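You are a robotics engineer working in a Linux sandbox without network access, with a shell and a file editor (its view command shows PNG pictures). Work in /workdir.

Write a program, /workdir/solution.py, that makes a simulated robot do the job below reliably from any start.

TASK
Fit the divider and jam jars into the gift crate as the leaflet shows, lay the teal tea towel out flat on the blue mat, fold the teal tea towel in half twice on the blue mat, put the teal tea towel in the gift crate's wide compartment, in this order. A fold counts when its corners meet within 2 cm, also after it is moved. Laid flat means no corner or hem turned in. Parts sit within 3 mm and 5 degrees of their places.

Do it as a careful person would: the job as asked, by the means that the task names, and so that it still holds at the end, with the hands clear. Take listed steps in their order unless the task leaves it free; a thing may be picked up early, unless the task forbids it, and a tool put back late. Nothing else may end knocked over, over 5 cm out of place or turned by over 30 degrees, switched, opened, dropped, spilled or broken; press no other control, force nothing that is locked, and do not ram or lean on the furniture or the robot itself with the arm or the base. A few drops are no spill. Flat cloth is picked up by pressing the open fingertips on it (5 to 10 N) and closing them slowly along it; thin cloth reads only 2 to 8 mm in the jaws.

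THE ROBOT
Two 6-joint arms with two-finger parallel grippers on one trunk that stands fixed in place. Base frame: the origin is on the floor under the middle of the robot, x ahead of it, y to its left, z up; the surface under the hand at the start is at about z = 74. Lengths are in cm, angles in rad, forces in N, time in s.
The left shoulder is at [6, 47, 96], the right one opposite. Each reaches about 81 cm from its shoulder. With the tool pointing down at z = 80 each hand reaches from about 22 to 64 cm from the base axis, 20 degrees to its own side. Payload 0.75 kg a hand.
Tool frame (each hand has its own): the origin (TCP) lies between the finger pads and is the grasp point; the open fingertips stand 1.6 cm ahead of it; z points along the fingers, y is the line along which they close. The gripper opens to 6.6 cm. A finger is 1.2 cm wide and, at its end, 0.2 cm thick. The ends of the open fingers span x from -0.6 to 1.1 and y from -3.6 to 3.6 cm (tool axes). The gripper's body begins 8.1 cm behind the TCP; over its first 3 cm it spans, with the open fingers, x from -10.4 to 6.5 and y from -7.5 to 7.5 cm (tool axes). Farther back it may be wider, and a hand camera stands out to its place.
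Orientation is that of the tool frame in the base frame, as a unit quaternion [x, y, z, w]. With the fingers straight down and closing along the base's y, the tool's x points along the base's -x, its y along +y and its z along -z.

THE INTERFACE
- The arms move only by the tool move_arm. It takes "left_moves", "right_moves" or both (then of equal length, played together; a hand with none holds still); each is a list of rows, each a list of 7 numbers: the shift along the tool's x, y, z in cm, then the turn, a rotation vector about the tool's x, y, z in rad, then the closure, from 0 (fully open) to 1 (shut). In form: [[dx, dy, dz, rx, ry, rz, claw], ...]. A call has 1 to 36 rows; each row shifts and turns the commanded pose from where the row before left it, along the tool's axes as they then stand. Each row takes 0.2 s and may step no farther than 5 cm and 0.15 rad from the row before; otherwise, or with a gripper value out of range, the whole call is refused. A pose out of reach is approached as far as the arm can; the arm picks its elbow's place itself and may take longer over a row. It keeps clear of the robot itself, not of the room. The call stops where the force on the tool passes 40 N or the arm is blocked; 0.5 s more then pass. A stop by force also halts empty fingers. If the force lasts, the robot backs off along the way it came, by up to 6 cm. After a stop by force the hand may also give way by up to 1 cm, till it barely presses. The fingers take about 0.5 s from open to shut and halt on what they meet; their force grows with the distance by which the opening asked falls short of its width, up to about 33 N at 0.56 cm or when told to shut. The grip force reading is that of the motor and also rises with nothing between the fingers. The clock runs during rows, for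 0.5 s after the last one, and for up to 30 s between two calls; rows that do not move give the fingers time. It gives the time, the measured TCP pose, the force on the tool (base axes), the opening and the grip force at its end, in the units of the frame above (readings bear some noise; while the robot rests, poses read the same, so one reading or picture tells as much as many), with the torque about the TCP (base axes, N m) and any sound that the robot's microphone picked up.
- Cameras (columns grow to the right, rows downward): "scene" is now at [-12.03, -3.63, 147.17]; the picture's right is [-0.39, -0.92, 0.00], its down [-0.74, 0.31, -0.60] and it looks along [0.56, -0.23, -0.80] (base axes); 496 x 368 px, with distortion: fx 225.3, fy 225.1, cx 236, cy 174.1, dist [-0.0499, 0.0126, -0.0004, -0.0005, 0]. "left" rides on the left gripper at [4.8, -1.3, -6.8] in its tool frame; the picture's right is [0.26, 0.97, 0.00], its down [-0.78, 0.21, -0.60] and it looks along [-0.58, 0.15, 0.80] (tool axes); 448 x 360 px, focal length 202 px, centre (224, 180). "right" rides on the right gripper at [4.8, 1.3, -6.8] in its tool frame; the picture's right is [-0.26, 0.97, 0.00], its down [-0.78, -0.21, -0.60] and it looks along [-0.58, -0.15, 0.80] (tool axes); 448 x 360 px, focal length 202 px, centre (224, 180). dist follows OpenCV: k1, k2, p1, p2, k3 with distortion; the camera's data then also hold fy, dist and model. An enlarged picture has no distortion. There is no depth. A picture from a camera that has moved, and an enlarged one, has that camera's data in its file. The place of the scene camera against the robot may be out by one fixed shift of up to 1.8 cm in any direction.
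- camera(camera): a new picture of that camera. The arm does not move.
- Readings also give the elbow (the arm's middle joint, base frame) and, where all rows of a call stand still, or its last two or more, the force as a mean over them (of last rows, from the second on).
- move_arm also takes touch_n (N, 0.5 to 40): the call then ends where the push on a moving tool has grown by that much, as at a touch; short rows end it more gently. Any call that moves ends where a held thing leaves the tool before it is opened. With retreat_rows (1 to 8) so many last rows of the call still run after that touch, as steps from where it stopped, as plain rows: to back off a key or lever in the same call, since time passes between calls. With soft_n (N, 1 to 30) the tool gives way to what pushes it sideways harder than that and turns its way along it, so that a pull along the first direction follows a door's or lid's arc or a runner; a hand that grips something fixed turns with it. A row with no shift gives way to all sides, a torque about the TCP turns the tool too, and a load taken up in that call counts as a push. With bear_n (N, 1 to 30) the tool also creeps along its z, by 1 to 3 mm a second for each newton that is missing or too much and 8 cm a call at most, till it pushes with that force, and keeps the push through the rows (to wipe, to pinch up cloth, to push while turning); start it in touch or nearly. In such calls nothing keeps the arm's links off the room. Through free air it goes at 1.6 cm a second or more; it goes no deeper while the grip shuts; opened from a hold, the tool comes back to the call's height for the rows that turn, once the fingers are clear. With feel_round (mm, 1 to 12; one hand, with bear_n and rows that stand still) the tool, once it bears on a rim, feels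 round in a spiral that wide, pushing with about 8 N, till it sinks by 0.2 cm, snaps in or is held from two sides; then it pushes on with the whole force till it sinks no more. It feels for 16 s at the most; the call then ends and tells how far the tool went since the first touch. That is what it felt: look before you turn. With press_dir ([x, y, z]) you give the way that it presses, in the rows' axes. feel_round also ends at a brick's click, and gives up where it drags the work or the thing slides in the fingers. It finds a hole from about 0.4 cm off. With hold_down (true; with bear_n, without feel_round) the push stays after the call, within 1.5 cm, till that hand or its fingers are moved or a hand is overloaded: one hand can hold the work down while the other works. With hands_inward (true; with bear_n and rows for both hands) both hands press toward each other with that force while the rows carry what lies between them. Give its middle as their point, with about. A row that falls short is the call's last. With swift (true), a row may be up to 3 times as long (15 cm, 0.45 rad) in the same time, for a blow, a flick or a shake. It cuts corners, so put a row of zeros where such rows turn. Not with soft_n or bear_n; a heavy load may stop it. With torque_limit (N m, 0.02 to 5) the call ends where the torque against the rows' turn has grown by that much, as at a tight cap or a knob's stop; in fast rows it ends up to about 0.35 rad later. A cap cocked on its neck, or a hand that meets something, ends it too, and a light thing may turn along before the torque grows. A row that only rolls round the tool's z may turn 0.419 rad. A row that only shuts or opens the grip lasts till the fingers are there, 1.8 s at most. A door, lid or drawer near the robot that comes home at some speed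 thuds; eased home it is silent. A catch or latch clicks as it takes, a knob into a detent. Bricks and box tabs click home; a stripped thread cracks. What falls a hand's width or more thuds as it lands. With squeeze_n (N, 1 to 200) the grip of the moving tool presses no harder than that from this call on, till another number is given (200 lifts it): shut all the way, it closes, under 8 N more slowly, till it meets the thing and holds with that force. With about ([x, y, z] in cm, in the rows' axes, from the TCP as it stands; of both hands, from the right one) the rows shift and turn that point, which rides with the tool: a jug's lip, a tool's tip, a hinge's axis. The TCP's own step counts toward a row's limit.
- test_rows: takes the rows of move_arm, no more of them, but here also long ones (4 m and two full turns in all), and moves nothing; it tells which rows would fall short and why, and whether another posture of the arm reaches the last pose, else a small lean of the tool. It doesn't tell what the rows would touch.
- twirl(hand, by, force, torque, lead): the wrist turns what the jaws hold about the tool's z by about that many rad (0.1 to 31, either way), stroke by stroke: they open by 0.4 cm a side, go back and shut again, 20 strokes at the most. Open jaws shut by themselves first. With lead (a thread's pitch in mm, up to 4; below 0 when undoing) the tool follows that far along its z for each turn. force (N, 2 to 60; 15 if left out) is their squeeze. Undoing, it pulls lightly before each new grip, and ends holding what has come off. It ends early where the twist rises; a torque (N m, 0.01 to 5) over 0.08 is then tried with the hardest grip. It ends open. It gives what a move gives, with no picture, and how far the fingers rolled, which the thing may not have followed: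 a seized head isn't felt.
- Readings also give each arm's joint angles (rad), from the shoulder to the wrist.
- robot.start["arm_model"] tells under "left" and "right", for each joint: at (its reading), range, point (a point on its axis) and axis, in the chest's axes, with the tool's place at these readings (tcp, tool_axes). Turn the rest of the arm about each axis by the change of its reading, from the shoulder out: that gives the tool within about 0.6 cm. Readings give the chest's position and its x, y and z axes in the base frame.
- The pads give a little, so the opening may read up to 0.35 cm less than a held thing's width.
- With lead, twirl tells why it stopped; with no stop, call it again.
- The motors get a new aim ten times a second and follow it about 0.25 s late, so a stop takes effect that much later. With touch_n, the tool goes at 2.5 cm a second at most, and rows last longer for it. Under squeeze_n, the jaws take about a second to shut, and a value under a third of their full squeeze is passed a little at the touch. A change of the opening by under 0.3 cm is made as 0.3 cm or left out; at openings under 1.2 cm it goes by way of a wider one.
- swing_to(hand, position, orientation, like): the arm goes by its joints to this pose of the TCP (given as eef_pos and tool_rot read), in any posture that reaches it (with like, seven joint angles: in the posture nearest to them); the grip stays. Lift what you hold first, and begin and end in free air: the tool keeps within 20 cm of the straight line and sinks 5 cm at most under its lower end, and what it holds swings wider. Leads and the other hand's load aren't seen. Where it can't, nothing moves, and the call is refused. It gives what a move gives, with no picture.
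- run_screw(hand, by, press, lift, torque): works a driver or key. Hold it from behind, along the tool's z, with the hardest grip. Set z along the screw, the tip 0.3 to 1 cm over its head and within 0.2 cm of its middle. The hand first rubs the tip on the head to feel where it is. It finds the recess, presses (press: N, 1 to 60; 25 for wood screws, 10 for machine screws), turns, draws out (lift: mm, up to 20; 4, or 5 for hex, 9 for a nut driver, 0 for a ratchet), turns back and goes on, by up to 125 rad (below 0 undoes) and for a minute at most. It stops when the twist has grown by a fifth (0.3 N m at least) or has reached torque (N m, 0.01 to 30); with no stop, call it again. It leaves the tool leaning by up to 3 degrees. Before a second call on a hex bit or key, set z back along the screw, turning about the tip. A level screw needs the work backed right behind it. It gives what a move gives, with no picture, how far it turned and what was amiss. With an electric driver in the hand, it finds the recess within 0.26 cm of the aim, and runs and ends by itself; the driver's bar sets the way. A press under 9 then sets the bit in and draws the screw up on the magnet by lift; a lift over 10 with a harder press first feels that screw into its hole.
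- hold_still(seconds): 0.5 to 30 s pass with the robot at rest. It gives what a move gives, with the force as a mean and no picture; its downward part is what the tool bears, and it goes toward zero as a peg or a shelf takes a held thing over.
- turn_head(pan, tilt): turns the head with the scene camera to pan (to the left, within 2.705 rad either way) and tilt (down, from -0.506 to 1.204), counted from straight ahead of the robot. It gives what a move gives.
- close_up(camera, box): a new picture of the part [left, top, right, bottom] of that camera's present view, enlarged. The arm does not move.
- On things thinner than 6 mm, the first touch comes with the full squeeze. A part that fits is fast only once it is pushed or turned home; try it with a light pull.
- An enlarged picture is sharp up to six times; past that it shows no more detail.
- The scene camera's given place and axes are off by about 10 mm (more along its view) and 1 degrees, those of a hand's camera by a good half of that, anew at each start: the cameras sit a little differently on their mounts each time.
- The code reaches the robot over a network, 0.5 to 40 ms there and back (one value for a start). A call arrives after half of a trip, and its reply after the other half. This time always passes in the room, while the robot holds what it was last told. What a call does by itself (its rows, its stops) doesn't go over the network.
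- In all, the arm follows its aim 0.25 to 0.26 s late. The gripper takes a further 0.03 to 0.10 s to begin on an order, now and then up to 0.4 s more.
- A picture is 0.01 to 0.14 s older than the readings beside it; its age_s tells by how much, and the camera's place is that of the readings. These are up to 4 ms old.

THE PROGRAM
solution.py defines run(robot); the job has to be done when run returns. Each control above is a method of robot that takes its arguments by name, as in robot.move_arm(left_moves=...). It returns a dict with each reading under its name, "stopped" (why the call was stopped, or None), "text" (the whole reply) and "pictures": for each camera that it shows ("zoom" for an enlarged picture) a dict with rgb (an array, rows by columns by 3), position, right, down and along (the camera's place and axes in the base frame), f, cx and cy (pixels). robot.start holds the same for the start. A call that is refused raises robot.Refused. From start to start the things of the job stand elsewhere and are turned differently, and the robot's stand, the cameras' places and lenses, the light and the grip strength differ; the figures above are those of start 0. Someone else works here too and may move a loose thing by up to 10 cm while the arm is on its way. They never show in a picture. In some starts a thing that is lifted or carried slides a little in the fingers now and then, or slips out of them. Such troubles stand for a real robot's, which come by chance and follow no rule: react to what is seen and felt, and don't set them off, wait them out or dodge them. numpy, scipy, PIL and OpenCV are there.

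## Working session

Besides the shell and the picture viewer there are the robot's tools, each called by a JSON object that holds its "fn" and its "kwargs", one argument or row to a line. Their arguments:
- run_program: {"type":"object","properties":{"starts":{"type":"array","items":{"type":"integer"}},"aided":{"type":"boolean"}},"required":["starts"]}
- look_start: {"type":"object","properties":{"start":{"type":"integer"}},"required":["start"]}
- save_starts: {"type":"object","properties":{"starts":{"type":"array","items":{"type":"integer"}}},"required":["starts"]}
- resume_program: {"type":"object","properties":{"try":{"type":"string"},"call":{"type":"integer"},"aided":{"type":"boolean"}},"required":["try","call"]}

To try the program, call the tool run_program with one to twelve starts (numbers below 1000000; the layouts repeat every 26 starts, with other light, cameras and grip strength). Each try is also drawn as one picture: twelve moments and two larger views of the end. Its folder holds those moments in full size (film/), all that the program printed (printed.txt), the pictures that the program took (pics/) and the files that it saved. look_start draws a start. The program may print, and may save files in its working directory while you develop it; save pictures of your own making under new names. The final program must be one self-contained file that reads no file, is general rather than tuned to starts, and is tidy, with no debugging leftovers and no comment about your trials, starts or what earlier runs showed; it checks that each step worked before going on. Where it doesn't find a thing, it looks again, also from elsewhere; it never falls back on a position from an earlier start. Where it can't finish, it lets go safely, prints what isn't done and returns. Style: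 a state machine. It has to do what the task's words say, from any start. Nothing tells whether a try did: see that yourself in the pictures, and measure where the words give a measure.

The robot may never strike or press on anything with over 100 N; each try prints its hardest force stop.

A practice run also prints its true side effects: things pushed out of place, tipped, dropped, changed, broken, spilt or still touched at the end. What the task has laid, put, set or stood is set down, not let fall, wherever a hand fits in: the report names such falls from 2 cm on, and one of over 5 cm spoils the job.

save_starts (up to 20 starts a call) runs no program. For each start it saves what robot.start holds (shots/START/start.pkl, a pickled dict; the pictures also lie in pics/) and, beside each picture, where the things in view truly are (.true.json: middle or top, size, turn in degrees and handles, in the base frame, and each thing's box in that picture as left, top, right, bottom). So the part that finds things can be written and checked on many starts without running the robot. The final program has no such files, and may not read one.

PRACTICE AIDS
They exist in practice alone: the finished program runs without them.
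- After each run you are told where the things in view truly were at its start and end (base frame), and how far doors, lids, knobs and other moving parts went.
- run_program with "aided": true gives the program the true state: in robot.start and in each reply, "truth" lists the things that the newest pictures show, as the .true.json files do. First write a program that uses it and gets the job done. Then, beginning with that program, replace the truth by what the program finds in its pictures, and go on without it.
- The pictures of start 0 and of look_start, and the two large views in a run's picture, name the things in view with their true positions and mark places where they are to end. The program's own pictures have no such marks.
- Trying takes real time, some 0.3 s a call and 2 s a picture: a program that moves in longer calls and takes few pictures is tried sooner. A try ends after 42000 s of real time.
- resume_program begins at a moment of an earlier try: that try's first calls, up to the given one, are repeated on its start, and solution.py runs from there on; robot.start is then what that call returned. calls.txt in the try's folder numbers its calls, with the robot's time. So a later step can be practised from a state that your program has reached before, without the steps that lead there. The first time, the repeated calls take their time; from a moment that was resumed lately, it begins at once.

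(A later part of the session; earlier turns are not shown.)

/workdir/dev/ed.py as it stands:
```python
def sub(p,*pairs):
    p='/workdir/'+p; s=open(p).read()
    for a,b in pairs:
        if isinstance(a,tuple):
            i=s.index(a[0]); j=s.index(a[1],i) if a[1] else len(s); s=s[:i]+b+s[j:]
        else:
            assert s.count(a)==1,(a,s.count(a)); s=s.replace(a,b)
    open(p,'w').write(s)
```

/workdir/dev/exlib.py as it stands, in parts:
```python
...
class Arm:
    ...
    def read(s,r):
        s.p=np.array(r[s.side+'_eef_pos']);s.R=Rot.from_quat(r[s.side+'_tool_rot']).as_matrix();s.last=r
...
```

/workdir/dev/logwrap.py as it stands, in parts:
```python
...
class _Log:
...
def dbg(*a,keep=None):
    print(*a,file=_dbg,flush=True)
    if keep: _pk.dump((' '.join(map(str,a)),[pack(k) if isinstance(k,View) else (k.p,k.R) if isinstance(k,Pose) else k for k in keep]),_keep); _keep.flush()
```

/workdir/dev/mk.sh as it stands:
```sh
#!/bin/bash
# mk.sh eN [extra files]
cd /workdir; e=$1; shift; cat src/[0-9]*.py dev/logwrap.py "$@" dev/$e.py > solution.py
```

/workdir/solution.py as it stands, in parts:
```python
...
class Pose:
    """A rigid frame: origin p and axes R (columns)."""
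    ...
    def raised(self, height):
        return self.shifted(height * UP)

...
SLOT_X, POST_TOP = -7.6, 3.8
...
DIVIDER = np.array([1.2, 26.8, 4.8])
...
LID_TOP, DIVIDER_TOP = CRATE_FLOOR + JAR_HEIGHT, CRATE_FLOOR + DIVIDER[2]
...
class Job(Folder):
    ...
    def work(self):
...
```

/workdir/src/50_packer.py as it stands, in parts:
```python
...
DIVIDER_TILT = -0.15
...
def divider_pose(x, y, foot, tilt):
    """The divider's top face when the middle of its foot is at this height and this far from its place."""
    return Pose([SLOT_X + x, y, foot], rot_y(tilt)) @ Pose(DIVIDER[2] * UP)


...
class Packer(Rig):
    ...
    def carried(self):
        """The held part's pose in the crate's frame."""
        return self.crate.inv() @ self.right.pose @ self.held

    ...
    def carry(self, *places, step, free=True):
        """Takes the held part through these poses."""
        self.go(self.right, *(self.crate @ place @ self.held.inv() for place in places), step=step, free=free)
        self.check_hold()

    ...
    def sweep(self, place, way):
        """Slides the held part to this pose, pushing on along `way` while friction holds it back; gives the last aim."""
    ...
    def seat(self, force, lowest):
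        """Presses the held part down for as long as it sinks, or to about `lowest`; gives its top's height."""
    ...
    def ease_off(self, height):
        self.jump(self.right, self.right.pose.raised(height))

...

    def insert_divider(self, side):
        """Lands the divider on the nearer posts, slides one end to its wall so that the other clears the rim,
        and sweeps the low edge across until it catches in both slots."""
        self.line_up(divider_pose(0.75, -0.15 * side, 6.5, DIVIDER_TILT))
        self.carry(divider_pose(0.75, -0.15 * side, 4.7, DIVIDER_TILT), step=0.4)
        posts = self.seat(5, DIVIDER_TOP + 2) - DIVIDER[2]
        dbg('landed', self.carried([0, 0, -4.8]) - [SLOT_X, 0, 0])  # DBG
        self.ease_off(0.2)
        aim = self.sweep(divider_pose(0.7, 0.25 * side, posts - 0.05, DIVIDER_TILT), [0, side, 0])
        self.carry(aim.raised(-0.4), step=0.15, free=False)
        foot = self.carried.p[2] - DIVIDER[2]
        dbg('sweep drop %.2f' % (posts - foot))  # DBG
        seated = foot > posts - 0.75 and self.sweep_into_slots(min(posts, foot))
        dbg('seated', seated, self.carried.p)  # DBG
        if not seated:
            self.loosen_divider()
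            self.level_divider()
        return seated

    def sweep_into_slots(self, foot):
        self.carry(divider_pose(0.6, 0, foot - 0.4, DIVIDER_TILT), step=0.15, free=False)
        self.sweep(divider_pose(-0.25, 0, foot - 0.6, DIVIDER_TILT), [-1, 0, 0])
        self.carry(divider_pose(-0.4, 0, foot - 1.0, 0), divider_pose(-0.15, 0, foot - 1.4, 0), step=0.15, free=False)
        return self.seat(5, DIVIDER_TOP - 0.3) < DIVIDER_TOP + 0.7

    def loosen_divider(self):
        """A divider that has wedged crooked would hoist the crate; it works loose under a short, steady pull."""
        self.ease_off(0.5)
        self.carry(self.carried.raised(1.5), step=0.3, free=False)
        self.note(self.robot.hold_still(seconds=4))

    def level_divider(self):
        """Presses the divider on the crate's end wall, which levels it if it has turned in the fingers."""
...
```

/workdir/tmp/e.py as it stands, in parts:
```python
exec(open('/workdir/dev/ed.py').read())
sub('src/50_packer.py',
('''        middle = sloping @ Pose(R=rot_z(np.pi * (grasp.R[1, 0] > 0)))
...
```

View /workdir/tmp/m.png

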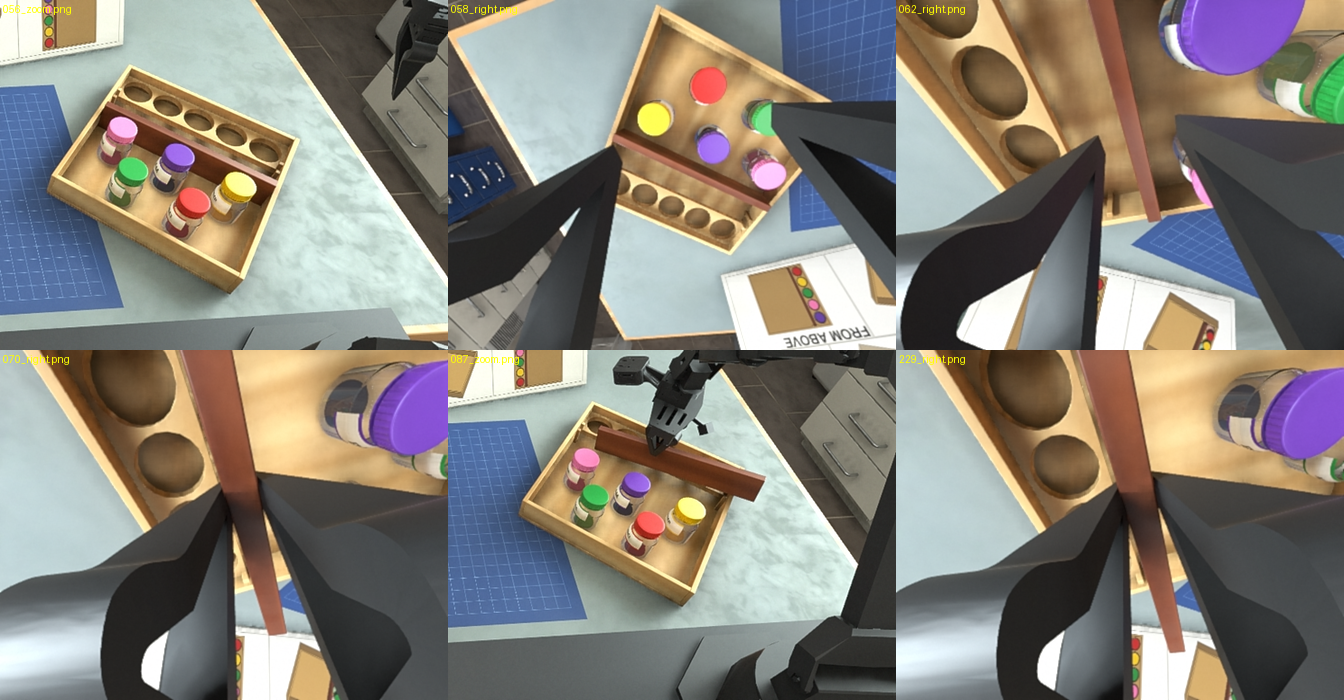

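```bash
cd /workdir && python3 - <<'E'
import glob,re
import numpy as np
ok=[]
for f in sorted(glob.glob('runs/*/dbg.txt'),key=lambda s:int(s.split('/')[1].split('_')[0])):
    n=int(f.split('/')[1].split('_')[0])
    if n<150: continue
    t=open(f).read()
    L=[(np.array(m[1].split(),float),m[2]=='True') for m in re.finditer(r'^landed \[([^\]]*)\].*?^seated (True|False)',t,re.M|re.S)]
    ok+=[round(float(a[2]),1) for a,s in L if s]
    if any(not s for a,s in L): print(f.split('/')[1],[(float(a[1]),float(a[2]),'FT'[s]) for a,s in L])
print(sorted(ok))
E
sed -n 1,140p src/90_main.py
```

```text
168_start8 [(-0.02, 4.12, 'F'), (0.32, 2.57, 'F'), (-0.01, 2.51, 'F'), (0.23, 2.53, 'F'), (-0.09, 4.06, 'F'), (0.14, 2.54, 'F'), (0.06, 2.47, 'F'), (0.18, 2.51, 'F'), (-0.14, 2.44, 'T')]
183_start8 [(0.05, 4.06, 'F'), (0.08, 4.03, 'T')]
189_start21 [(-0.1, 2.3, 'F'), (0.2, 2.55, 'F'), (0.14, 2.43, 'F'), (0.25, 2.34, 'F')]
210_start15 [(-0.2, 4.03, 'F'), (0.05, 3.98, 'T')]
215_start35 [(-0.23, 4.15, 'F'), (0.25, 4.11, 'T')]
232_start3 [(-0.19, 2.93, 'F'), (-0.04, 2.27, 'F'), (-0.23, 2.02, 'F'), (0.0, 1.77, 'F'), (-0.21, 4.01, 'F'), (0.01, 3.95, 'T')]
234_start7 [(0.01, 4.02, 'F'), (0.13, 4.07, 'T')]
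238_start45 [(-0.51, 2.34, 'F'), (0.05, 3.84, 'T')]
269_start88 [(-0.11, 2.48, 'F'), (0.09, 2.36, 'F'), (-0.25, 2.23, 'F'), (0.21, 2.19, 'F'), (-0.09, 3.96, 'F'), (-0.06, 4.28, 'T')]
269_start96 [(-0.26, 4.66, 'F'), (0.94, 3.03, 'F'), (0.05, 4.36, 'T')]
280_start88 [(-0.19, 2.38, 'F'), (0.04, 2.08, 'F'), (-0.45, 2.42, 'F'), (-0.34, 2.18, 'F'), (-0.19, 4.02, 'F'), (-0.0, 2.43, 'F'), (-0.3, 3.96, 'F'), (-0.04, 2.39, 'F'), (-0.16, 3.92, 'F'), (0.02, 2.32, 'F'), (-0.58, 3.53, 'T')]
[2.4, 3.4, 3.5, 3.6, 3.6, 3.6, 3.6, 3.6, 3.7, 3.7, 3.7, 3.7, 3.7, 3.7, 3.7, 3.7, 3.7, 3.7, 3.7, 3.7, 3.7, 3.7, 3.7, 3.7, 3.7, 3.7, 3.7, 3.7, 3.8, 3.8, 3.8, 3.8, 3.8, 3.8, 3.8, 3.8, 3.8, 3.8, 3.8, 3.8, 3.8, 3.8, 3.8, 3.8, 3.8, 3.8, 3.8, 3.8, 3.8, 3.8, 3.8, 3.8, 3.8, 3.8, 3.8, 3.8, 3.8, 3.8, 3.8, 3.8, 3.8, 3.8, 3.8, 3.8, 3.8, 3.8, 3.8, 3.9, 3.9, 3.9, 3.9, 3.9, 3.9, 3.9, 3.9, 3.9, 3.9, 3.9, 3.9, 3.9, 4.0, 4.0, 4.0, 4.0, 4.0, 4.0, 4.0, 4.0, 4.0, 4.0, 4.0, 4.0, 4.0, 4.0, 4.0, 4.0, 4.0, 4.0, 4.0, 4.0, 4.0, 4.0, 4.0, 4.0, 4.0, 4.0, 4.0, 4.0, 4.0, 4.0, 4.0, 4.0, 4.0, 4.0, 4.0, 4.0, 4.0, 4.0, 4.0, 4.0, 4.0, 4.0, 4.0, 4.0, 4.0, 4.0, 4.0, 4.0, 4.0, 4.0, 4.1, 4.1, 4.1, 4.1, 4.1, 4.1, 4.1, 4.1, 4.1, 4.1, 4.1, 4.1, 4.1, 4.1, 4.1, 4.1, 4.1, 4.1, 4.1, 4.1, 4.1, 4.1, 4.1, 4.1, 4.1, 4.1, 4.1, 4.1, 4.2, 4.2, 4.3, 4.3, 4.4, 4.5, 4.7, 4.7]


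# ---------------------------------------------------------------- the job

STEPS = ("fit the divider", "fit the jars", "lay the towel out flat", "fold the towel", "fold the towel again",
         "put the towel in the crate")

# state: (how often it may be entered, the state that follows when it runs into trouble)
STATES = {"set_up": (3, "set_up"),
          "leaflet": (3, "leaflet"),
          "check_crate": (36, "check_crate"),
          "place_divider": (8, "check_crate"),
          "check_divider": (16, "check_crate"),
          "stand_divider": (6, "check_crate"),
          "place_jars": (12, "check_crate"),
          "check_strays": (16, "check_crate"),
          "drag_jar": (6, "check_crate"),
          "stand_jar": (8, "check_crate"),
          "check_towel": (45, "check_towel"),
          "spread": (9, "check_towel"),
          "untuck": (18, "check_towel"),
          "smooth": (27, "check_towel"),
          "first_fold": (3, "check_towel"),
          "second_fold": (4, "check_towel"),
          "slide_back": (4, "check_towel"),
          "put_away": (5, "check_towel"),
          "check_packed": (3, "check_packed")}


class Job(Folder):
    """The state machine. The checking states look at what has been done so far and name the step that is due."""

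    def __init__(self, robot):
        super().__init__(robot)
        self.visits, self.done, self.smoothings, self.divider_seated = dict.fromkeys(STATES, 0), 0, 0, False

    def may_enter(self, state):
        return self.visits[state] < STATES[state][0]

    def due(self, done, state):
        self.done = done
        return state

    def set_up(self):
        self.park(opening=FULL_OPENING)
        self.aim_head((-0.05, -0.15, 0.05)[self.visits["set_up"] - 1])
        for arm in self.arms:
            self.calibrate(arm)
            self.park(arm)
        self.recentre()
        return "leaflet"

    def leaflet(self):
        self.read_plan()
        return "check_crate"

    def check_crate(self):
        self.survey_crate()
        self.divider_fitted = self.divider_seated and in_slots(self.divider)
        if not self.divider_fitted:
            return self.due(0, "place_divider" if self.divider and not self.visits["place_divider"] else "check_divider")
        self.strays = [colour for colour in self.plan if colour in self.strays or colour not in self.lids]
        if self.strays or self.loose_jars():
            return self.due(1, "check_strays" if self.strays else "place_jars")
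        return self.due(2, "check_towel")

    def place_divider(self):
        self.fit_divider()
        self.divider_seated = True
        return "check_crate"

    def check_divider(self):
        self.sight_divider()
        self.divider_seated = in_slots(self.divider)
        if self.divider_seated:
            return "check_crate"
        leans, crowded = self.divider.tilt > 0.25, self.room_beside_divider(0) < 4.6
        return "stand_divider" if self.divider.tilt < 1 and (leans or crowded) else "place_divider"

    def stand_divider(self):
        self.right_divider()
        return "check_crate"

    def place_jars(self):
        for colour in self.loose_jars():
            if colour not in self.strays:
                self.strays.append(colour)
                self.fit_jar(colour)
                self.strays.remove(colour)
        return "check_crate"

    def check_strays(self):
        """A stray is a jar that is missing or gave trouble. One that lies on the floor waits for the standing ones."""
        for colour in self.strays:
            self.sight_jar(colour)
        self.strays = sorted((c for c in self.strays if not stands(self.lids[c])), key=lambda c: -self.lids[c].p[2])
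        if not self.strays:
            return "place_jars"
        lid = self.lids[self.strays[0]]
        if lies_on_floor(lid) and len(self.loose_jars()) > len(self.strays):
            return "place_jars"
        return "drag_jar" if lies_on_floor(lid) and np.linalg.norm(way_off_walls(lid)) > 1.3 else "stand_jar"

    def drag_jar(self):
        self.drag_off_walls(self.strays[0])
        return "check_crate"

    def stand_jar(self):
        self.stand_up(self.strays[0])
        return "check_crate"

    def check_towel(self):
        cloth = self.survey_towel()
        if self.done >= 4 and cloth.is_folded(2):
            return self.due(5, "slide_back" if self.too_far_left() > 0 else "put_away")
        if self.done >= 3 and cloth.is_folded(1):
            return self.due(4, "second_fold")
        tucked = bool(cloth.dog_ears())
        if cloth.is_flat(short=0.8 + 0.25 * self.smoothings, uneven=1.2 + 0.15 * self.smoothings) and not tucked:
            return self.due(3, "first_fold")
        if cloth.is_flat(short=4.5, uneven=4.5) and self.smoothings < 3 - tucked:
            return self.due(2, "untuck" if tucked else "smooth")
        return self.due(2, "spread")

    def spread(self):
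        self.smoothings = 0
        self.spread_further()
        return "check_towel"

    def untuck(self):
        self.unroll_corner()
        self.survey_towel()
        return "smooth"

    def smooth(self):
        self.smoothings += 1
        self.pull_taut()
        return "check_towel"

    def first_fold(self):
```

```bash
cd /workdir && cp -r src tmp/src_281 && python3 - <<'E'
exec(open('/workdir/dev/ed.py').read())
s=open('src/50_packer.py').read()
a=s.index('    def insert_divider(self, side):'); b=s.index('        self.carry(divider_pose(0.6, 0, foot - 0.4')
new='''    def insert_divider(self, side):
        """Lands the divider on the nearer posts, a little toward one wall. If the other end then finds no post,
        the divider sits farther that way in the fingers than reckoned."""
        self.line_up(divider_pose(0.75, -0.15 * side, 6.5, DIVIDER_TILT))
        self.carry(divider_pose(0.75, -0.15 * side, 4.7, DIVIDER_TILT), step=0.4)
        posts = self.seat(5, DIVIDER_TOP + 2) - DIVIDER[2]
        dbg('landed', self.carried([0, 0, -4.8]) - [SLOT_X, 0, 0])  # DBG
        if posts < POST_TOP - 0.8:
            self.held = self.held @ Pose([0, -side * max(0.5 + side * self.carried.p[1], 0), 0])
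        elif self.sweep_into_slots(side, posts):
            dbg('seated', True, self.carried.p)  # DBG
            return True
        dbg('seated', False, self.carried.p)  # DBG
        self.loosen_divider()
        self.level_divider()
        return False

    def sweep_into_slots(self, side, posts):
        """Slides one end to its wall so that the other clears the rim, and sweeps the low edge across until it
        catches in both slots."""
        self.ease_off(0.2)
        aim = self.sweep(divider_pose(0.7, 0.25 * side, posts - 0.05, DIVIDER_TILT), [0, side, 0])
        self.carry(aim.raised(-0.4), step=0.15, free=False)
        foot = min(posts, self.carried.p[2] - DIVIDER[2])
        dbg('sweep drop %.2f' % (posts - foot))  # DBG
        if foot < posts - 0.75:
            return False
'''
open('src/50_packer.py','w').write(s[:a]+new+s[b:])
E
cat > dev/fb.py <<'E'
class T(Job):
    n=0; until='place_jars'
    def line_up(self, place):
        self.n+=1
        if self.n==1:
            b=0.5*(1 if int(abs(self.robot.start['left_eef_pos'][0])*100)%2 else -1); print('bias',b)
            self.held=self.held @ Pose([0,b,0])
        super().line_up(place)
def run(robot):
    t=T(_Log(robot)); t.work(); print('attempts',t.n)
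E
bash dev/mk.sh fb dev/tw.py; python3 -c "import ast;ast.parse(open('solution.py').read())"
```

```text
(no output)
```

{"fn": "run_program", "kwargs": {
  "starts": [88,41,7,3,12],
  "aided": true
}}

```text
start 88: the program ran to its end; ended at 315 s after 189 calls; force stops 0; side effects: none; picture: runs/281_start88/film.png
truly, at the start (base frame, cm): crate divider middle [47.2, -48.4, 77.0], turned 140.0 degrees; strawberry jam jar middle [35.3, -44.3, 78.0], turned 140.0 degrees; quince jam jar middle [37.5, -51.7, 78.0], turned 140.0 degrees; gooseberry jam jar middle [41.1, -37.4, 78.0], turned 140.0 degrees; rhubarb jam jar middle [48.8, -38.3, 78.0], turned 140.0 degrees; blackberry jam jar middle [43.2, -45.0, 78.0], turned 140.0 degrees; teal tea towel middle [44.0, 22.9, 75.5], its own corners [[47.5, 5.0, 74.1], [62.6, 13.2, 74.1], [25.8, 29.9, 74.1], [29.7, 17.5, 74.1]], 37% lying open; blue mat top [45.0, -7.0, 74.0], turned -90.0 degrees; gift crate's wide compartment top [42.6, -44.5, 74.6], turned 140.0 degrees; gift crate middle [45.3, -46.8, 76.1], turned 140.0 degrees
truly, at the end (base frame, cm): crate divider middle [51.7, -51.9, 77.0], turned 140.0 degrees; strawberry jam jar middle [35.8, -44.5, 78.0], turned 140.0 degrees; quince jam jar middle [38.0, -52.0, 78.0], turned 140.0 degrees; gooseberry jam jar middle [41.5, -37.6, 78.0], turned 140.0 degrees; rhubarb jam jar middle [49.3, -38.5, 78.0], turned 140.0 degrees; blackberry jam jar middle [43.6, -45.3, 78.0], turned 140.0 degrees; teal tea towel middle [44.0, 22.9, 75.5], its own corners [[47.5, 5.0, 74.1], [62.6, 13.2, 74.1], [25.8, 29.9, 74.1], [29.7, 17.5, 74.1]], 37% lying open; blue mat top [45.0, -7.0, 74.0], turned -90.0 degrees; gift crate's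 wide compartment top [43.1, -44.8, 74.6], turned 140.0 degrees; gift crate middle [45.8, -47.1, 76.1], turned 140.0 degrees
bias 0.5
place_divider: the divider does not go into its slots
attempts 6

start 41: the program ran to its end; ended at 198 s after 121 calls; force stops 0; side effects: none; picture: runs/281_start41/film.png
truly, at the start (base frame, cm): crate divider middle [51.0, -53.6, 77.0], turned 111.0 degrees; strawberry jam jar middle [42.5, -44.3, 78.0], turned 111.0 degrees; quince jam jar middle [40.9, -51.9, 78.0], turned 111.0 degrees; gooseberry jam jar middle [50.9, -41.0, 78.0], turned 111.0 degrees; rhubarb jam jar middle [57.3, -45.5, 78.0], turned 111.0 degrees; blackberry jam jar middle [49.1, -48.7, 78.0], turned 111.0 degrees; teal tea towel middle [47.2, 18.5, 75.5], its own corners [[54.6, 1.9, 74.1], [67.5, 13.2, 74.1], [27.9, 21.2, 74.1], [34.3, 10.1, 74.1]], 37% lying open; blue mat top [45.0, -7.0, 74.0], turned -90.0 degrees; gift crate's wide compartment top [48.8, -48.0, 74.6], turned 111.0 degrees; gift crate middle [50.1, -51.3, 76.1], turned 111.0 degrees
truly, at the end (base frame, cm): crate divider middle [53.7, -58.8, 77.0], turned 112.0 degrees; strawberry jam jar middle [43.0, -44.8, 78.0], turned 112.0 degrees; quince jam jar middle [41.5, -52.4, 78.0], turned 112.0 degrees; gooseberry jam jar middle [51.3, -41.4, 78.0], turned 112.0 degrees; rhubarb jam jar middle [57.8, -45.8, 78.0], turned 112.0 degrees; blackberry jam jar middle [49.6, -49.1, 78.0], turned 112.0 degrees; teal tea towel middle [47.2, 18.5, 75.5], its own corners [[54.6, 1.9, 74.1], [67.5, 13.2, 74.1], [27.9, 21.2, 74.1], [34.3, 10.1, 74.1]], 37% lying open; blue mat top [45.0, -7.0, 74.0], turned -90.0 degrees; gift crate's wide compartment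 top [49.3, -48.4, 74.6], turned 112.0 degrees; gift crate middle [50.7, -51.7, 76.1], turned 112.0 degrees
bias -0.5
attempts 3

start 7: the program ran to its end; ended at 257 s after 149 calls; force stops 0; side effects: none; picture: runs/281_start7/film.png
truly, at the start (base frame, cm): crate divider middle [53.8, -39.8, 77.0], turned -86.0 degrees; strawberry jam jar middle [59.1, -51.3, 78.0], turned -86.0 degrees; quince jam jar middle [63.0, -44.5, 78.0], turned -86.0 degrees; gooseberry jam jar middle [50.2, -51.9, 78.0], turned -86.0 degrees; rhubarb jam jar middle [45.4, -45.7, 78.0], turned -86.0 degrees; blackberry jam jar middle [54.2, -45.1, 78.0], turned -86.0 degrees; teal tea towel middle [40.3, 27.7, 75.4], its own corners [[51.6, 13.1, 74.1], [61.3, 27.3, 74.1], [20.9, 25.6, 74.1], [29.0, 16.1, 74.1]], 37% lying open; blue mat top [45.0, 3.0, 74.0], turned -90.0 degrees; gift crate's wide compartment top [54.2, -45.9, 74.6], turned -86.0 degrees; gift crate middle [54.0, -42.3, 76.1], turned -86.0 degrees
truly, at the end (base frame, cm): crate divider middle [53.5, -34.4, 77.0], turned -86.0 degrees; strawberry jam jar middle [59.1, -50.9, 78.0], turned -86.0 degrees; quince jam jar middle [63.0, -44.1, 78.0], turned -86.0 degrees; gooseberry jam jar middle [50.1, -51.5, 78.0], turned -86.0 degrees; rhubarb jam jar middle [45.4, -45.3, 78.0], turned -86.0 degrees; blackberry jam jar middle [54.2, -44.7, 78.0], turned -86.0 degrees; teal tea towel middle [40.3, 27.7, 75.4], its own corners [[51.6, 13.1, 74.1], [61.3, 27.3, 74.1], [20.9, 25.6, 74.1], [29.0, 16.1, 74.1]], 37% lying open; blue mat top [45.0, 3.0, 74.0], turned -90.0 degrees; gift crate's wide compartment top [54.2, -45.5, 74.6], turned -86.0 degrees; gift crate middle [54.0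, -41.9, 76.1], turned -86.0 degrees
bias 0.5
attempts 4

start 3: the program ran to its end; ended at 191 s after 118 calls; force stops 0; side effects: none; picture: runs/281_start3/film.png
truly, at the start (base frame, cm): crate divider middle [41.2, -50.1, 77.0], turned 91.0 degrees; strawberry jam jar middle [36.6, -38.4, 78.0], turned 91.0 degrees; quince jam jar middle [32.4, -44.9, 78.0], turned 91.0 degrees; gooseberry jam jar middle [45.6, -38.2, 78.0], turned 91.0 degrees; rhubarb jam jar middle [50.0, -44.7, 78.0], turned 91.0 degrees; blackberry jam jar middle [41.2, -44.8, 78.0], turned 91.0 degrees; teal tea towel middle [44.6, 17.2, 75.5], its own corners [[54.7, 1.9, 74.1], [65.5, 15.2, 74.1], [25.1, 16.7, 74.1], [33.4, 6.8, 74.1]], 37% lying open; blue mat top [45.0, -7.0, 74.0], turned -90.0 degrees; gift crate middle [41.2, -47.6, 76.1], turned 91.0 degrees; jam gift leaflet middle [75.8, -32.7, 87.3], turned -92.0 degrees
truly, at the end (base frame, cm): crate divider middle [41.3, -55.3, 77.0], turned 91.0 degrees; strawberry jam jar middle [36.5, -38.5, 78.0], turned 91.0 degrees; quince jam jar middle [32.3, -45.1, 78.0], turned 91.0 degrees; gooseberry jam jar middle [45.5, -38.4, 78.0], turned 91.0 degrees; rhubarb jam jar middle [49.9, -44.8, 78.0], turned 91.0 degrees; blackberry jam jar middle [41.1, -44.7, 78.0], turned 91.0 degrees; teal tea towel middle [44.6, 17.2, 75.5], its own corners [[54.7, 1.9, 74.1], [65.5, 15.2, 74.1], [25.1, 16.7, 74.1], [33.4, 6.8, 74.1]], 37% lying open; blue mat top [45.0, -7.0, 74.0], turned -90.0 degrees; gift crate's wide compartment top [41.1, -44.2, 74.6], turned 91.0 degrees; gift crate middle [41.2, -47.8, 76.1], turned 91.0 degrees
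bias 0.5
attempts 3

start 12: the program ran to its end; ended at 365 s after 217 calls; force stops 0; side effects: none; picture: runs/281_start12/film.png
truly, at the start (base frame, cm): crate divider middle [45.8, -45.3, 77.0], turned -103.0 degrees; strawberry jam jar middle [47.7, -57.8, 78.0], turned -103.0 degrees; quince jam jar middle [53.3, -52.4, 78.0], turned -103.0 degrees; gooseberry jam jar middle [38.9, -55.8, 78.0], turned -103.0 degrees; rhubarb jam jar middle [36.1, -48.5, 78.0], turned -103.0 degrees; blackberry jam jar middle [44.7, -50.4, 78.0], turned -103.0 degrees; teal tea towel middle [48.3, 22.9, 75.5], its own corners [[52.8, 5.2, 74.1], [67.4, 14.2, 74.1], [29.7, 28.8, 74.1], [34.4, 16.7, 74.1]], 37% lying open; blue mat top [45.0, -7.0, 74.0], turned -90.0 degrees; gift crate's wide compartment top [44.5, -51.2, 74.6], turned -103.0 degrees; gift crate middle [45.3, -47.7, 76.1], turned -103.0 degrees
truly, at the end (base frame, cm): crate divider middle [47.2, -40.2, 77.0], turned -103.0 degrees; strawberry jam jar middle [47.9, -57.6, 78.0], turned -103.0 degrees; quince jam jar middle [53.5, -52.3, 78.0], turned -103.0 degrees; gooseberry jam jar middle [39.1, -55.6, 78.0], turned -103.0 degrees; rhubarb jam jar middle [36.4, -48.3, 78.0], turned -103.0 degrees; blackberry jam jar middle [45.0, -50.6, 78.0], turned -103.0 degrees; teal tea towel middle [48.3, 22.9, 75.5], its own corners [[52.8, 5.2, 74.1], [67.4, 14.2, 74.1], [29.7, 28.8, 74.1], [34.4, 16.7, 74.1]], 37% lying open; blue mat top [45.0, -7.0, 74.0], turned -90.0 degrees; gift crate's wide compartment top [44.8, -51.0, 74.6], turned -103.0 degrees; gift crate middle [45.6, -47.6, 76.1], turned -103.0 degrees
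bias -0.5
place_divider: the divider does not go into its slots
attempts 7
```

```bash
cd /workdir && for r in runs/281_*; do echo $r; grep -h "true div\|^landed\|^seated\|RETRY" $r/dbg.txt | cut -c1-90 | awk '/true div/{t=$0;next}{print $0 "   |" t}' | cut -c1-110; done
```

```text
runs/281_start12
landed [ 0.79 -0.02  4.06]   |  true div [-7.17  0.4   6.4 ] 9 reckoned [-7.17 -0.04  6.43]
seated False [-7.26  0.3   7.95]   |  true div [-7.17  0.4   6.4 ] 9 reckoned [-7.17 -0.04  6.43]
landed [0.86 0.31 2.48]   |  true div [-7.09  0.93  4.9 ] 12 reckoned [-7.1   0.3   4.85]
seated False [-7.46  0.5   7.23]   |  true div [-7.09  0.93  4.9 ] 12 reckoned [-7.1   0.3   4.85]
landed [0.85 0.09 4.03]   |  true div [-7.15  0.3   6.4 ] 9 reckoned [-7.11  0.07  6.4 ]
seated False [-7.66  0.17  7.16]   |  true div [-7.71  0.48  4.8 ] 8 reckoned [-7.66  0.18  4.76]
landed [0.9  0.22 2.4 ]   |  true div [-7.02  0.64  4.9 ] 12 reckoned [-7.06  0.21  4.78]
seated False [-7.42  0.5   7.15]   |  true div [-7.02  0.64  4.9 ] 12 reckoned [-7.06  0.21  4.78]
RETRY place_divider the divider does not go into its slots   |  true div [-14.58   0.02   6.6 ] 0 reckoned [-1
landed [ 0.8  -0.12  4.06]   |  true div [-7.23  0.18  6.4 ] 9 reckoned [-7.17 -0.13  6.43]
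seated False [-7.67  0.09  7.16]   |  true div [-7.71  0.48  4.8 ] 8 reckoned [-7.67  0.11  4.76]
landed [0.89 0.3  2.46]   |  true div [-7.14  0.71  4.9 ] 12 reckoned [-7.08  0.29  4.83]
seated False [-7.45  0.5   7.2 ]   |  true div [-7.14  0.71  4.9 ] 12 reckoned [-7.08  0.29  4.83]
landed [ 0.87 -0.04  3.82]   |  true div [-7.16 -0.11  6.2 ] 9 reckoned [-7.1  -0.06  6.2 ]
seated True [-7.63  0.08  5.36]   |  true div [-7.57 -0.11  3.  ] 0 reckoned [-7.64  0.1   2.96]
runs/281_start3
landed [0.76 0.02 2.45]   |  true div [-7.21 -0.67  4.9 ] 12 reckoned [-7.2   0.    4.82]
seated False [-7.56 -0.5   7.2 ]   |  true div [-7.21 -0.67  4.9 ] 12 reckoned [-7.2   0.    4.82]
landed [ 0.91 -0.18  4.05]   |  true div [-7.   -0.08  6.4 ] 9 reckoned [-7.05 -0.15  6.42]
seated False [-7.75 -0.05  7.09]   |  true div [-7.7  -0.17  4.8 ] 8 reckoned [-7.74 -0.06  4.69]
landed [ 0.81 -0.29  4.04]   |  true div [-7.21 -0.27  6.4 ] 8 reckoned [-7.15 -0.29  6.41]
seated True [-7.72  0.08  5.35]   |  true div [-7.5   0.03  3.  ] 0 reckoned [-7.73  0.06  2.95]
runs/281_start41
landed [ 0.54 -0.3   4.05]   |  true div [-7.43  0.17  6.4 ] 8 reckoned [-7.4  -0.3   6.43]
seated False [-7.77 -0.1   7.23]   |  true div [-7.6   0.56  4.8 ] 8 reckoned [-7.79 -0.11  4.83]
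landed [0.91 0.04 2.52]   |  true div [-7.03  0.66  4.9 ] 11 reckoned [-7.04  0.04  4.9 ]
seated False [-7.39  0.5   7.27]   |  true div [-7.03  0.66  4.9 ] 11 reckoned [-7.04  0.04  4.9 ]
landed [ 0.62 -0.4   4.  ]   |  true div [-7.24 -0.31  6.4 ] 8 reckoned [-7.32 -0.38  6.38]
seated True [-8.13 -0.58  5.33]   |  true div [-7.61 -0.16  3.  ] 1 reckoned [-8.19 -0.66  2.94]
runs/281_start7
landed [0.73 0.04 3.07]   |  true div [-7.17 -0.7   4.9 ] 12 reckoned [-7.23  0.01  5.45]
seated False [-7.55  0.08  7.52]   |  true div [-7.47 -0.78  4.8 ] 8 reckoned [-7.55  0.1   5.12]
landed [0.95 0.18 4.39]   |  true div [-6.95 -0.42  6.5 ] 9 reckoned [-7.02  0.16  6.76]
seated False [-7.7  -0.01  7.53]   |  true div [-7.67 -0.77  4.8 ] 8 reckoned [-7.69 -0.    5.13]
landed [ 0.96 -0.11  2.84]   |  true div [-6.98 -0.92  4.9 ] 12 reckoned [-7.   -0.11  5.21]
seated False [-7.35 -0.5   7.59]   |  true div [-6.98 -0.92  4.9 ] 12 reckoned [-7.   -0.11  5.21]
landed [0.84 0.23 4.07]   |  true div [-7.11  0.1   6.2 ] 9 reckoned [-7.12  0.23  6.44]
seated True [-7.84  0.12  5.63]   |  true div [-7.52  0.02  3.  ] 0 reckoned [-7.85  0.14  3.23]
runs/281_start88
landed [ 0.76 -0.13  2.41]   |  true div [-7.26  3.05  5.3 ] 11 reckoned [-7.2  -0.14  4.78]
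seated False [-7.55 -0.5   7.16]   |  true div [-7.26  3.05  5.3 ] 11 reckoned [-7.2  -0.14  4.78]
landed [ 0.83 -0.11  2.45]   |  true div [-7.22  3.47  5.3 ] 11 reckoned [-7.12 -0.11  4.82]
seated False [-7.47  0.5   7.19]   |  true div [-7.22  3.47  5.3 ] 11 reckoned [-7.12 -0.11  4.82]
landed [ 0.83 -0.22  2.29]   |  true div [-7.22  2.69  5.2 ] 11 reckoned [-7.12 -0.23  4.66]
seated False [-7.47 -0.5   7.03]   |  true div [-7.22  2.69  5.2 ] 11 reckoned [-7.12 -0.23  4.66]
landed [0.8  0.   2.37]   |  true div [-7.31  3.27  5.3 ] 11 reckoned [-7.15  0.01  4.75]
seated False [-7.49  0.5   7.12]   |  true div [-7.31  3.27  5.3 ] 11 reckoned [-7.15  0.01  4.75]
RETRY place_divider the divider does not go into its slots   |  true div [-14.52   2.83   6.6 ] 0 reckoned [-1
landed [ 0.52 -0.08  4.  ]   |  true div [-7.5   0.23  6.4 ] 9 reckoned [-7.44 -0.08  6.37]
seated False [-7.73 -0.42  7.11]   |  true div [-7.66  0.1   4.8 ] 8 reckoned [-7.79 -0.46  4.71]
landed [0.72 0.02 3.96]   |  true div [-7.27  0.42  6.4 ] 8 reckoned [-7.23  0.03  6.33]
seated True [-8.   -0.43  5.32]   |  true div [-7.61 -0.12  3.  ] 1 reckoned [-8.07 -0.48  2.92]
```

```bash
cd /workdir && python3 - <<'E'
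exec(open('/workdir/dev/ed.py').read())
sub('src/50_packer.py',('posts < POST_TOP - 0.8','posts < POST_TOP - 0.6'),('max(0.5 + side * self.carried.p[1], 0)','max(0.65 + side * self.carried.p[1], 0)'))
E
bash dev/final.sh; md5sum solution.py; wc -l solution.py; grep -n "dbg\|DBG\|open(\|truth\|pickle" solution.py; cp solution.py tmp/solution_282.py; rm -rf tmp/src_282; cp -r src tmp/src_282; cat dev/judge.py; head -c 1500 tmp/j270.py
```

```text
2426 solution.py
72cde3f3dfae840e110fa8df94f67d8e  solution.py
2426 solution.py
import numpy as np, itertools
def judge(n,crate,yaw,div,jars,cor):
    a=np.radians(yaw); best=None
    for da in np.radians(np.linspace(-.5,.5,11)):
        R=np.array([[np.cos(a+da),-np.sin(a+da)],[np.sin(a+da),np.cos(a+da)]])
        L=(np.array([div]+jars)-crate)@R
        e=np.linalg.norm(L-np.array([[-7.6,0]]+[[-11.15,5.3*k] for k in range(-2,3)]),axis=1)
        if best is None or (e**2).sum()<(best**2).sum(): best=e
    print(n,'divider %.2f jars'%best[0],best[1:].round(2),'corners %.2f'%max(np.linalg.norm(np.subtract(p,q)) for p,q in itertools.combinations(cor,2)))
exec(open('/workdir/dev/judge.py').read())
judge(110,[44.4,-48.2],58,[40.4,-54.7],[[47.4,-63.4],[43.0,-60.4],[38.4,-57.6],[33.9,-54.8],[29.4,-52.0]],[[51.7,-57.5,75.2],[52.1,-57.7,75.0],[51.4,-57.4,74.9],[51.3,-57.8,74.7]])
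judge(111,[54.1,-42.2],-86,[53.4,-34.7],[[42.7,-31.8],[48.0,-31.4],[53.3,-31.0],[58.4,-30.7],[63.9,-30.2]],[[43.1,-39.6,75.1],[43.1,-39.4,74.9],[42.7,-40.1,74.8],[43.0,-39.4,74.7]])
judge(112,[47.6,-44.2],-175,[55.2,-43.5],[[57.8,-32.9],[58.4,-38.2],[58.7,-43.2],[59.1,-48.7],[59.5,-54.0]],[[39.0,-56.8,75.2],[38.9,-56.6,75.0],[39.4,-57.1,74.9],[37.7,-56.7,74.7]])
judge(113,[51.1,-46.0],24,[44.3,-49.1],[[45.3,-60.1],[42.9,-55.3],[40.9,-50.5],[39.0,-45.7],[36.8,-40.8]],[[52.5,-58.5,75.1],[52.3,-58.7,74.9],[51.8,-58.4,74.8],[50.9,-58.3,74.7]])
judge(114,[45.6,-47.0],140,[51.6,-51.9],[[61.1,-46.0],[57.7,-50.0],[54.2,-54.1],[50.8,-58.3],[47.4,-62.4]],[[30.5,-49.0,75.2],[30.3,-49.4,75.0],[30.1,-49.1,74.8],[30.0,-48.9,74.7]])
judge(115,[49.9,-50.1],135,[55.4,-55.5],[[65.4,-50.5],[61.7,-54.2],[57.9,-58.0],[54.2,-61.8],[50.3,-65.4]],[[34.0,-50.2,75.4],[33.4,-50.4,74.9],[33.9,-49.6,74.9],[33.7,-49.4,74.7]])
judge(116,[45.4,-47.4],-102,[46.9,-40.0],[[37.5,-34.2],[42.6,-35.3],[47.8,-36.6],[52.8,-37.5],[58.2,-38.8]],[[53.8,-60.4,75.2],[53.7,-60.6,75.0],[53.8,-60.4,74.8],[53.2,-61.1,74.7]])
judge(117,[54.2,-48.4],-107,[56.5,-41.1],[[47.3,-34.6],[52.4,-36.2],[57.4,-37.7],[62.6,-39.4],[67.6,-40.8]],[[62.7,-62.9,75.4],[63.6,-63.1,75.2],[63.7,-63.1,75.0],[63.3,-63.3,74.7]])
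```

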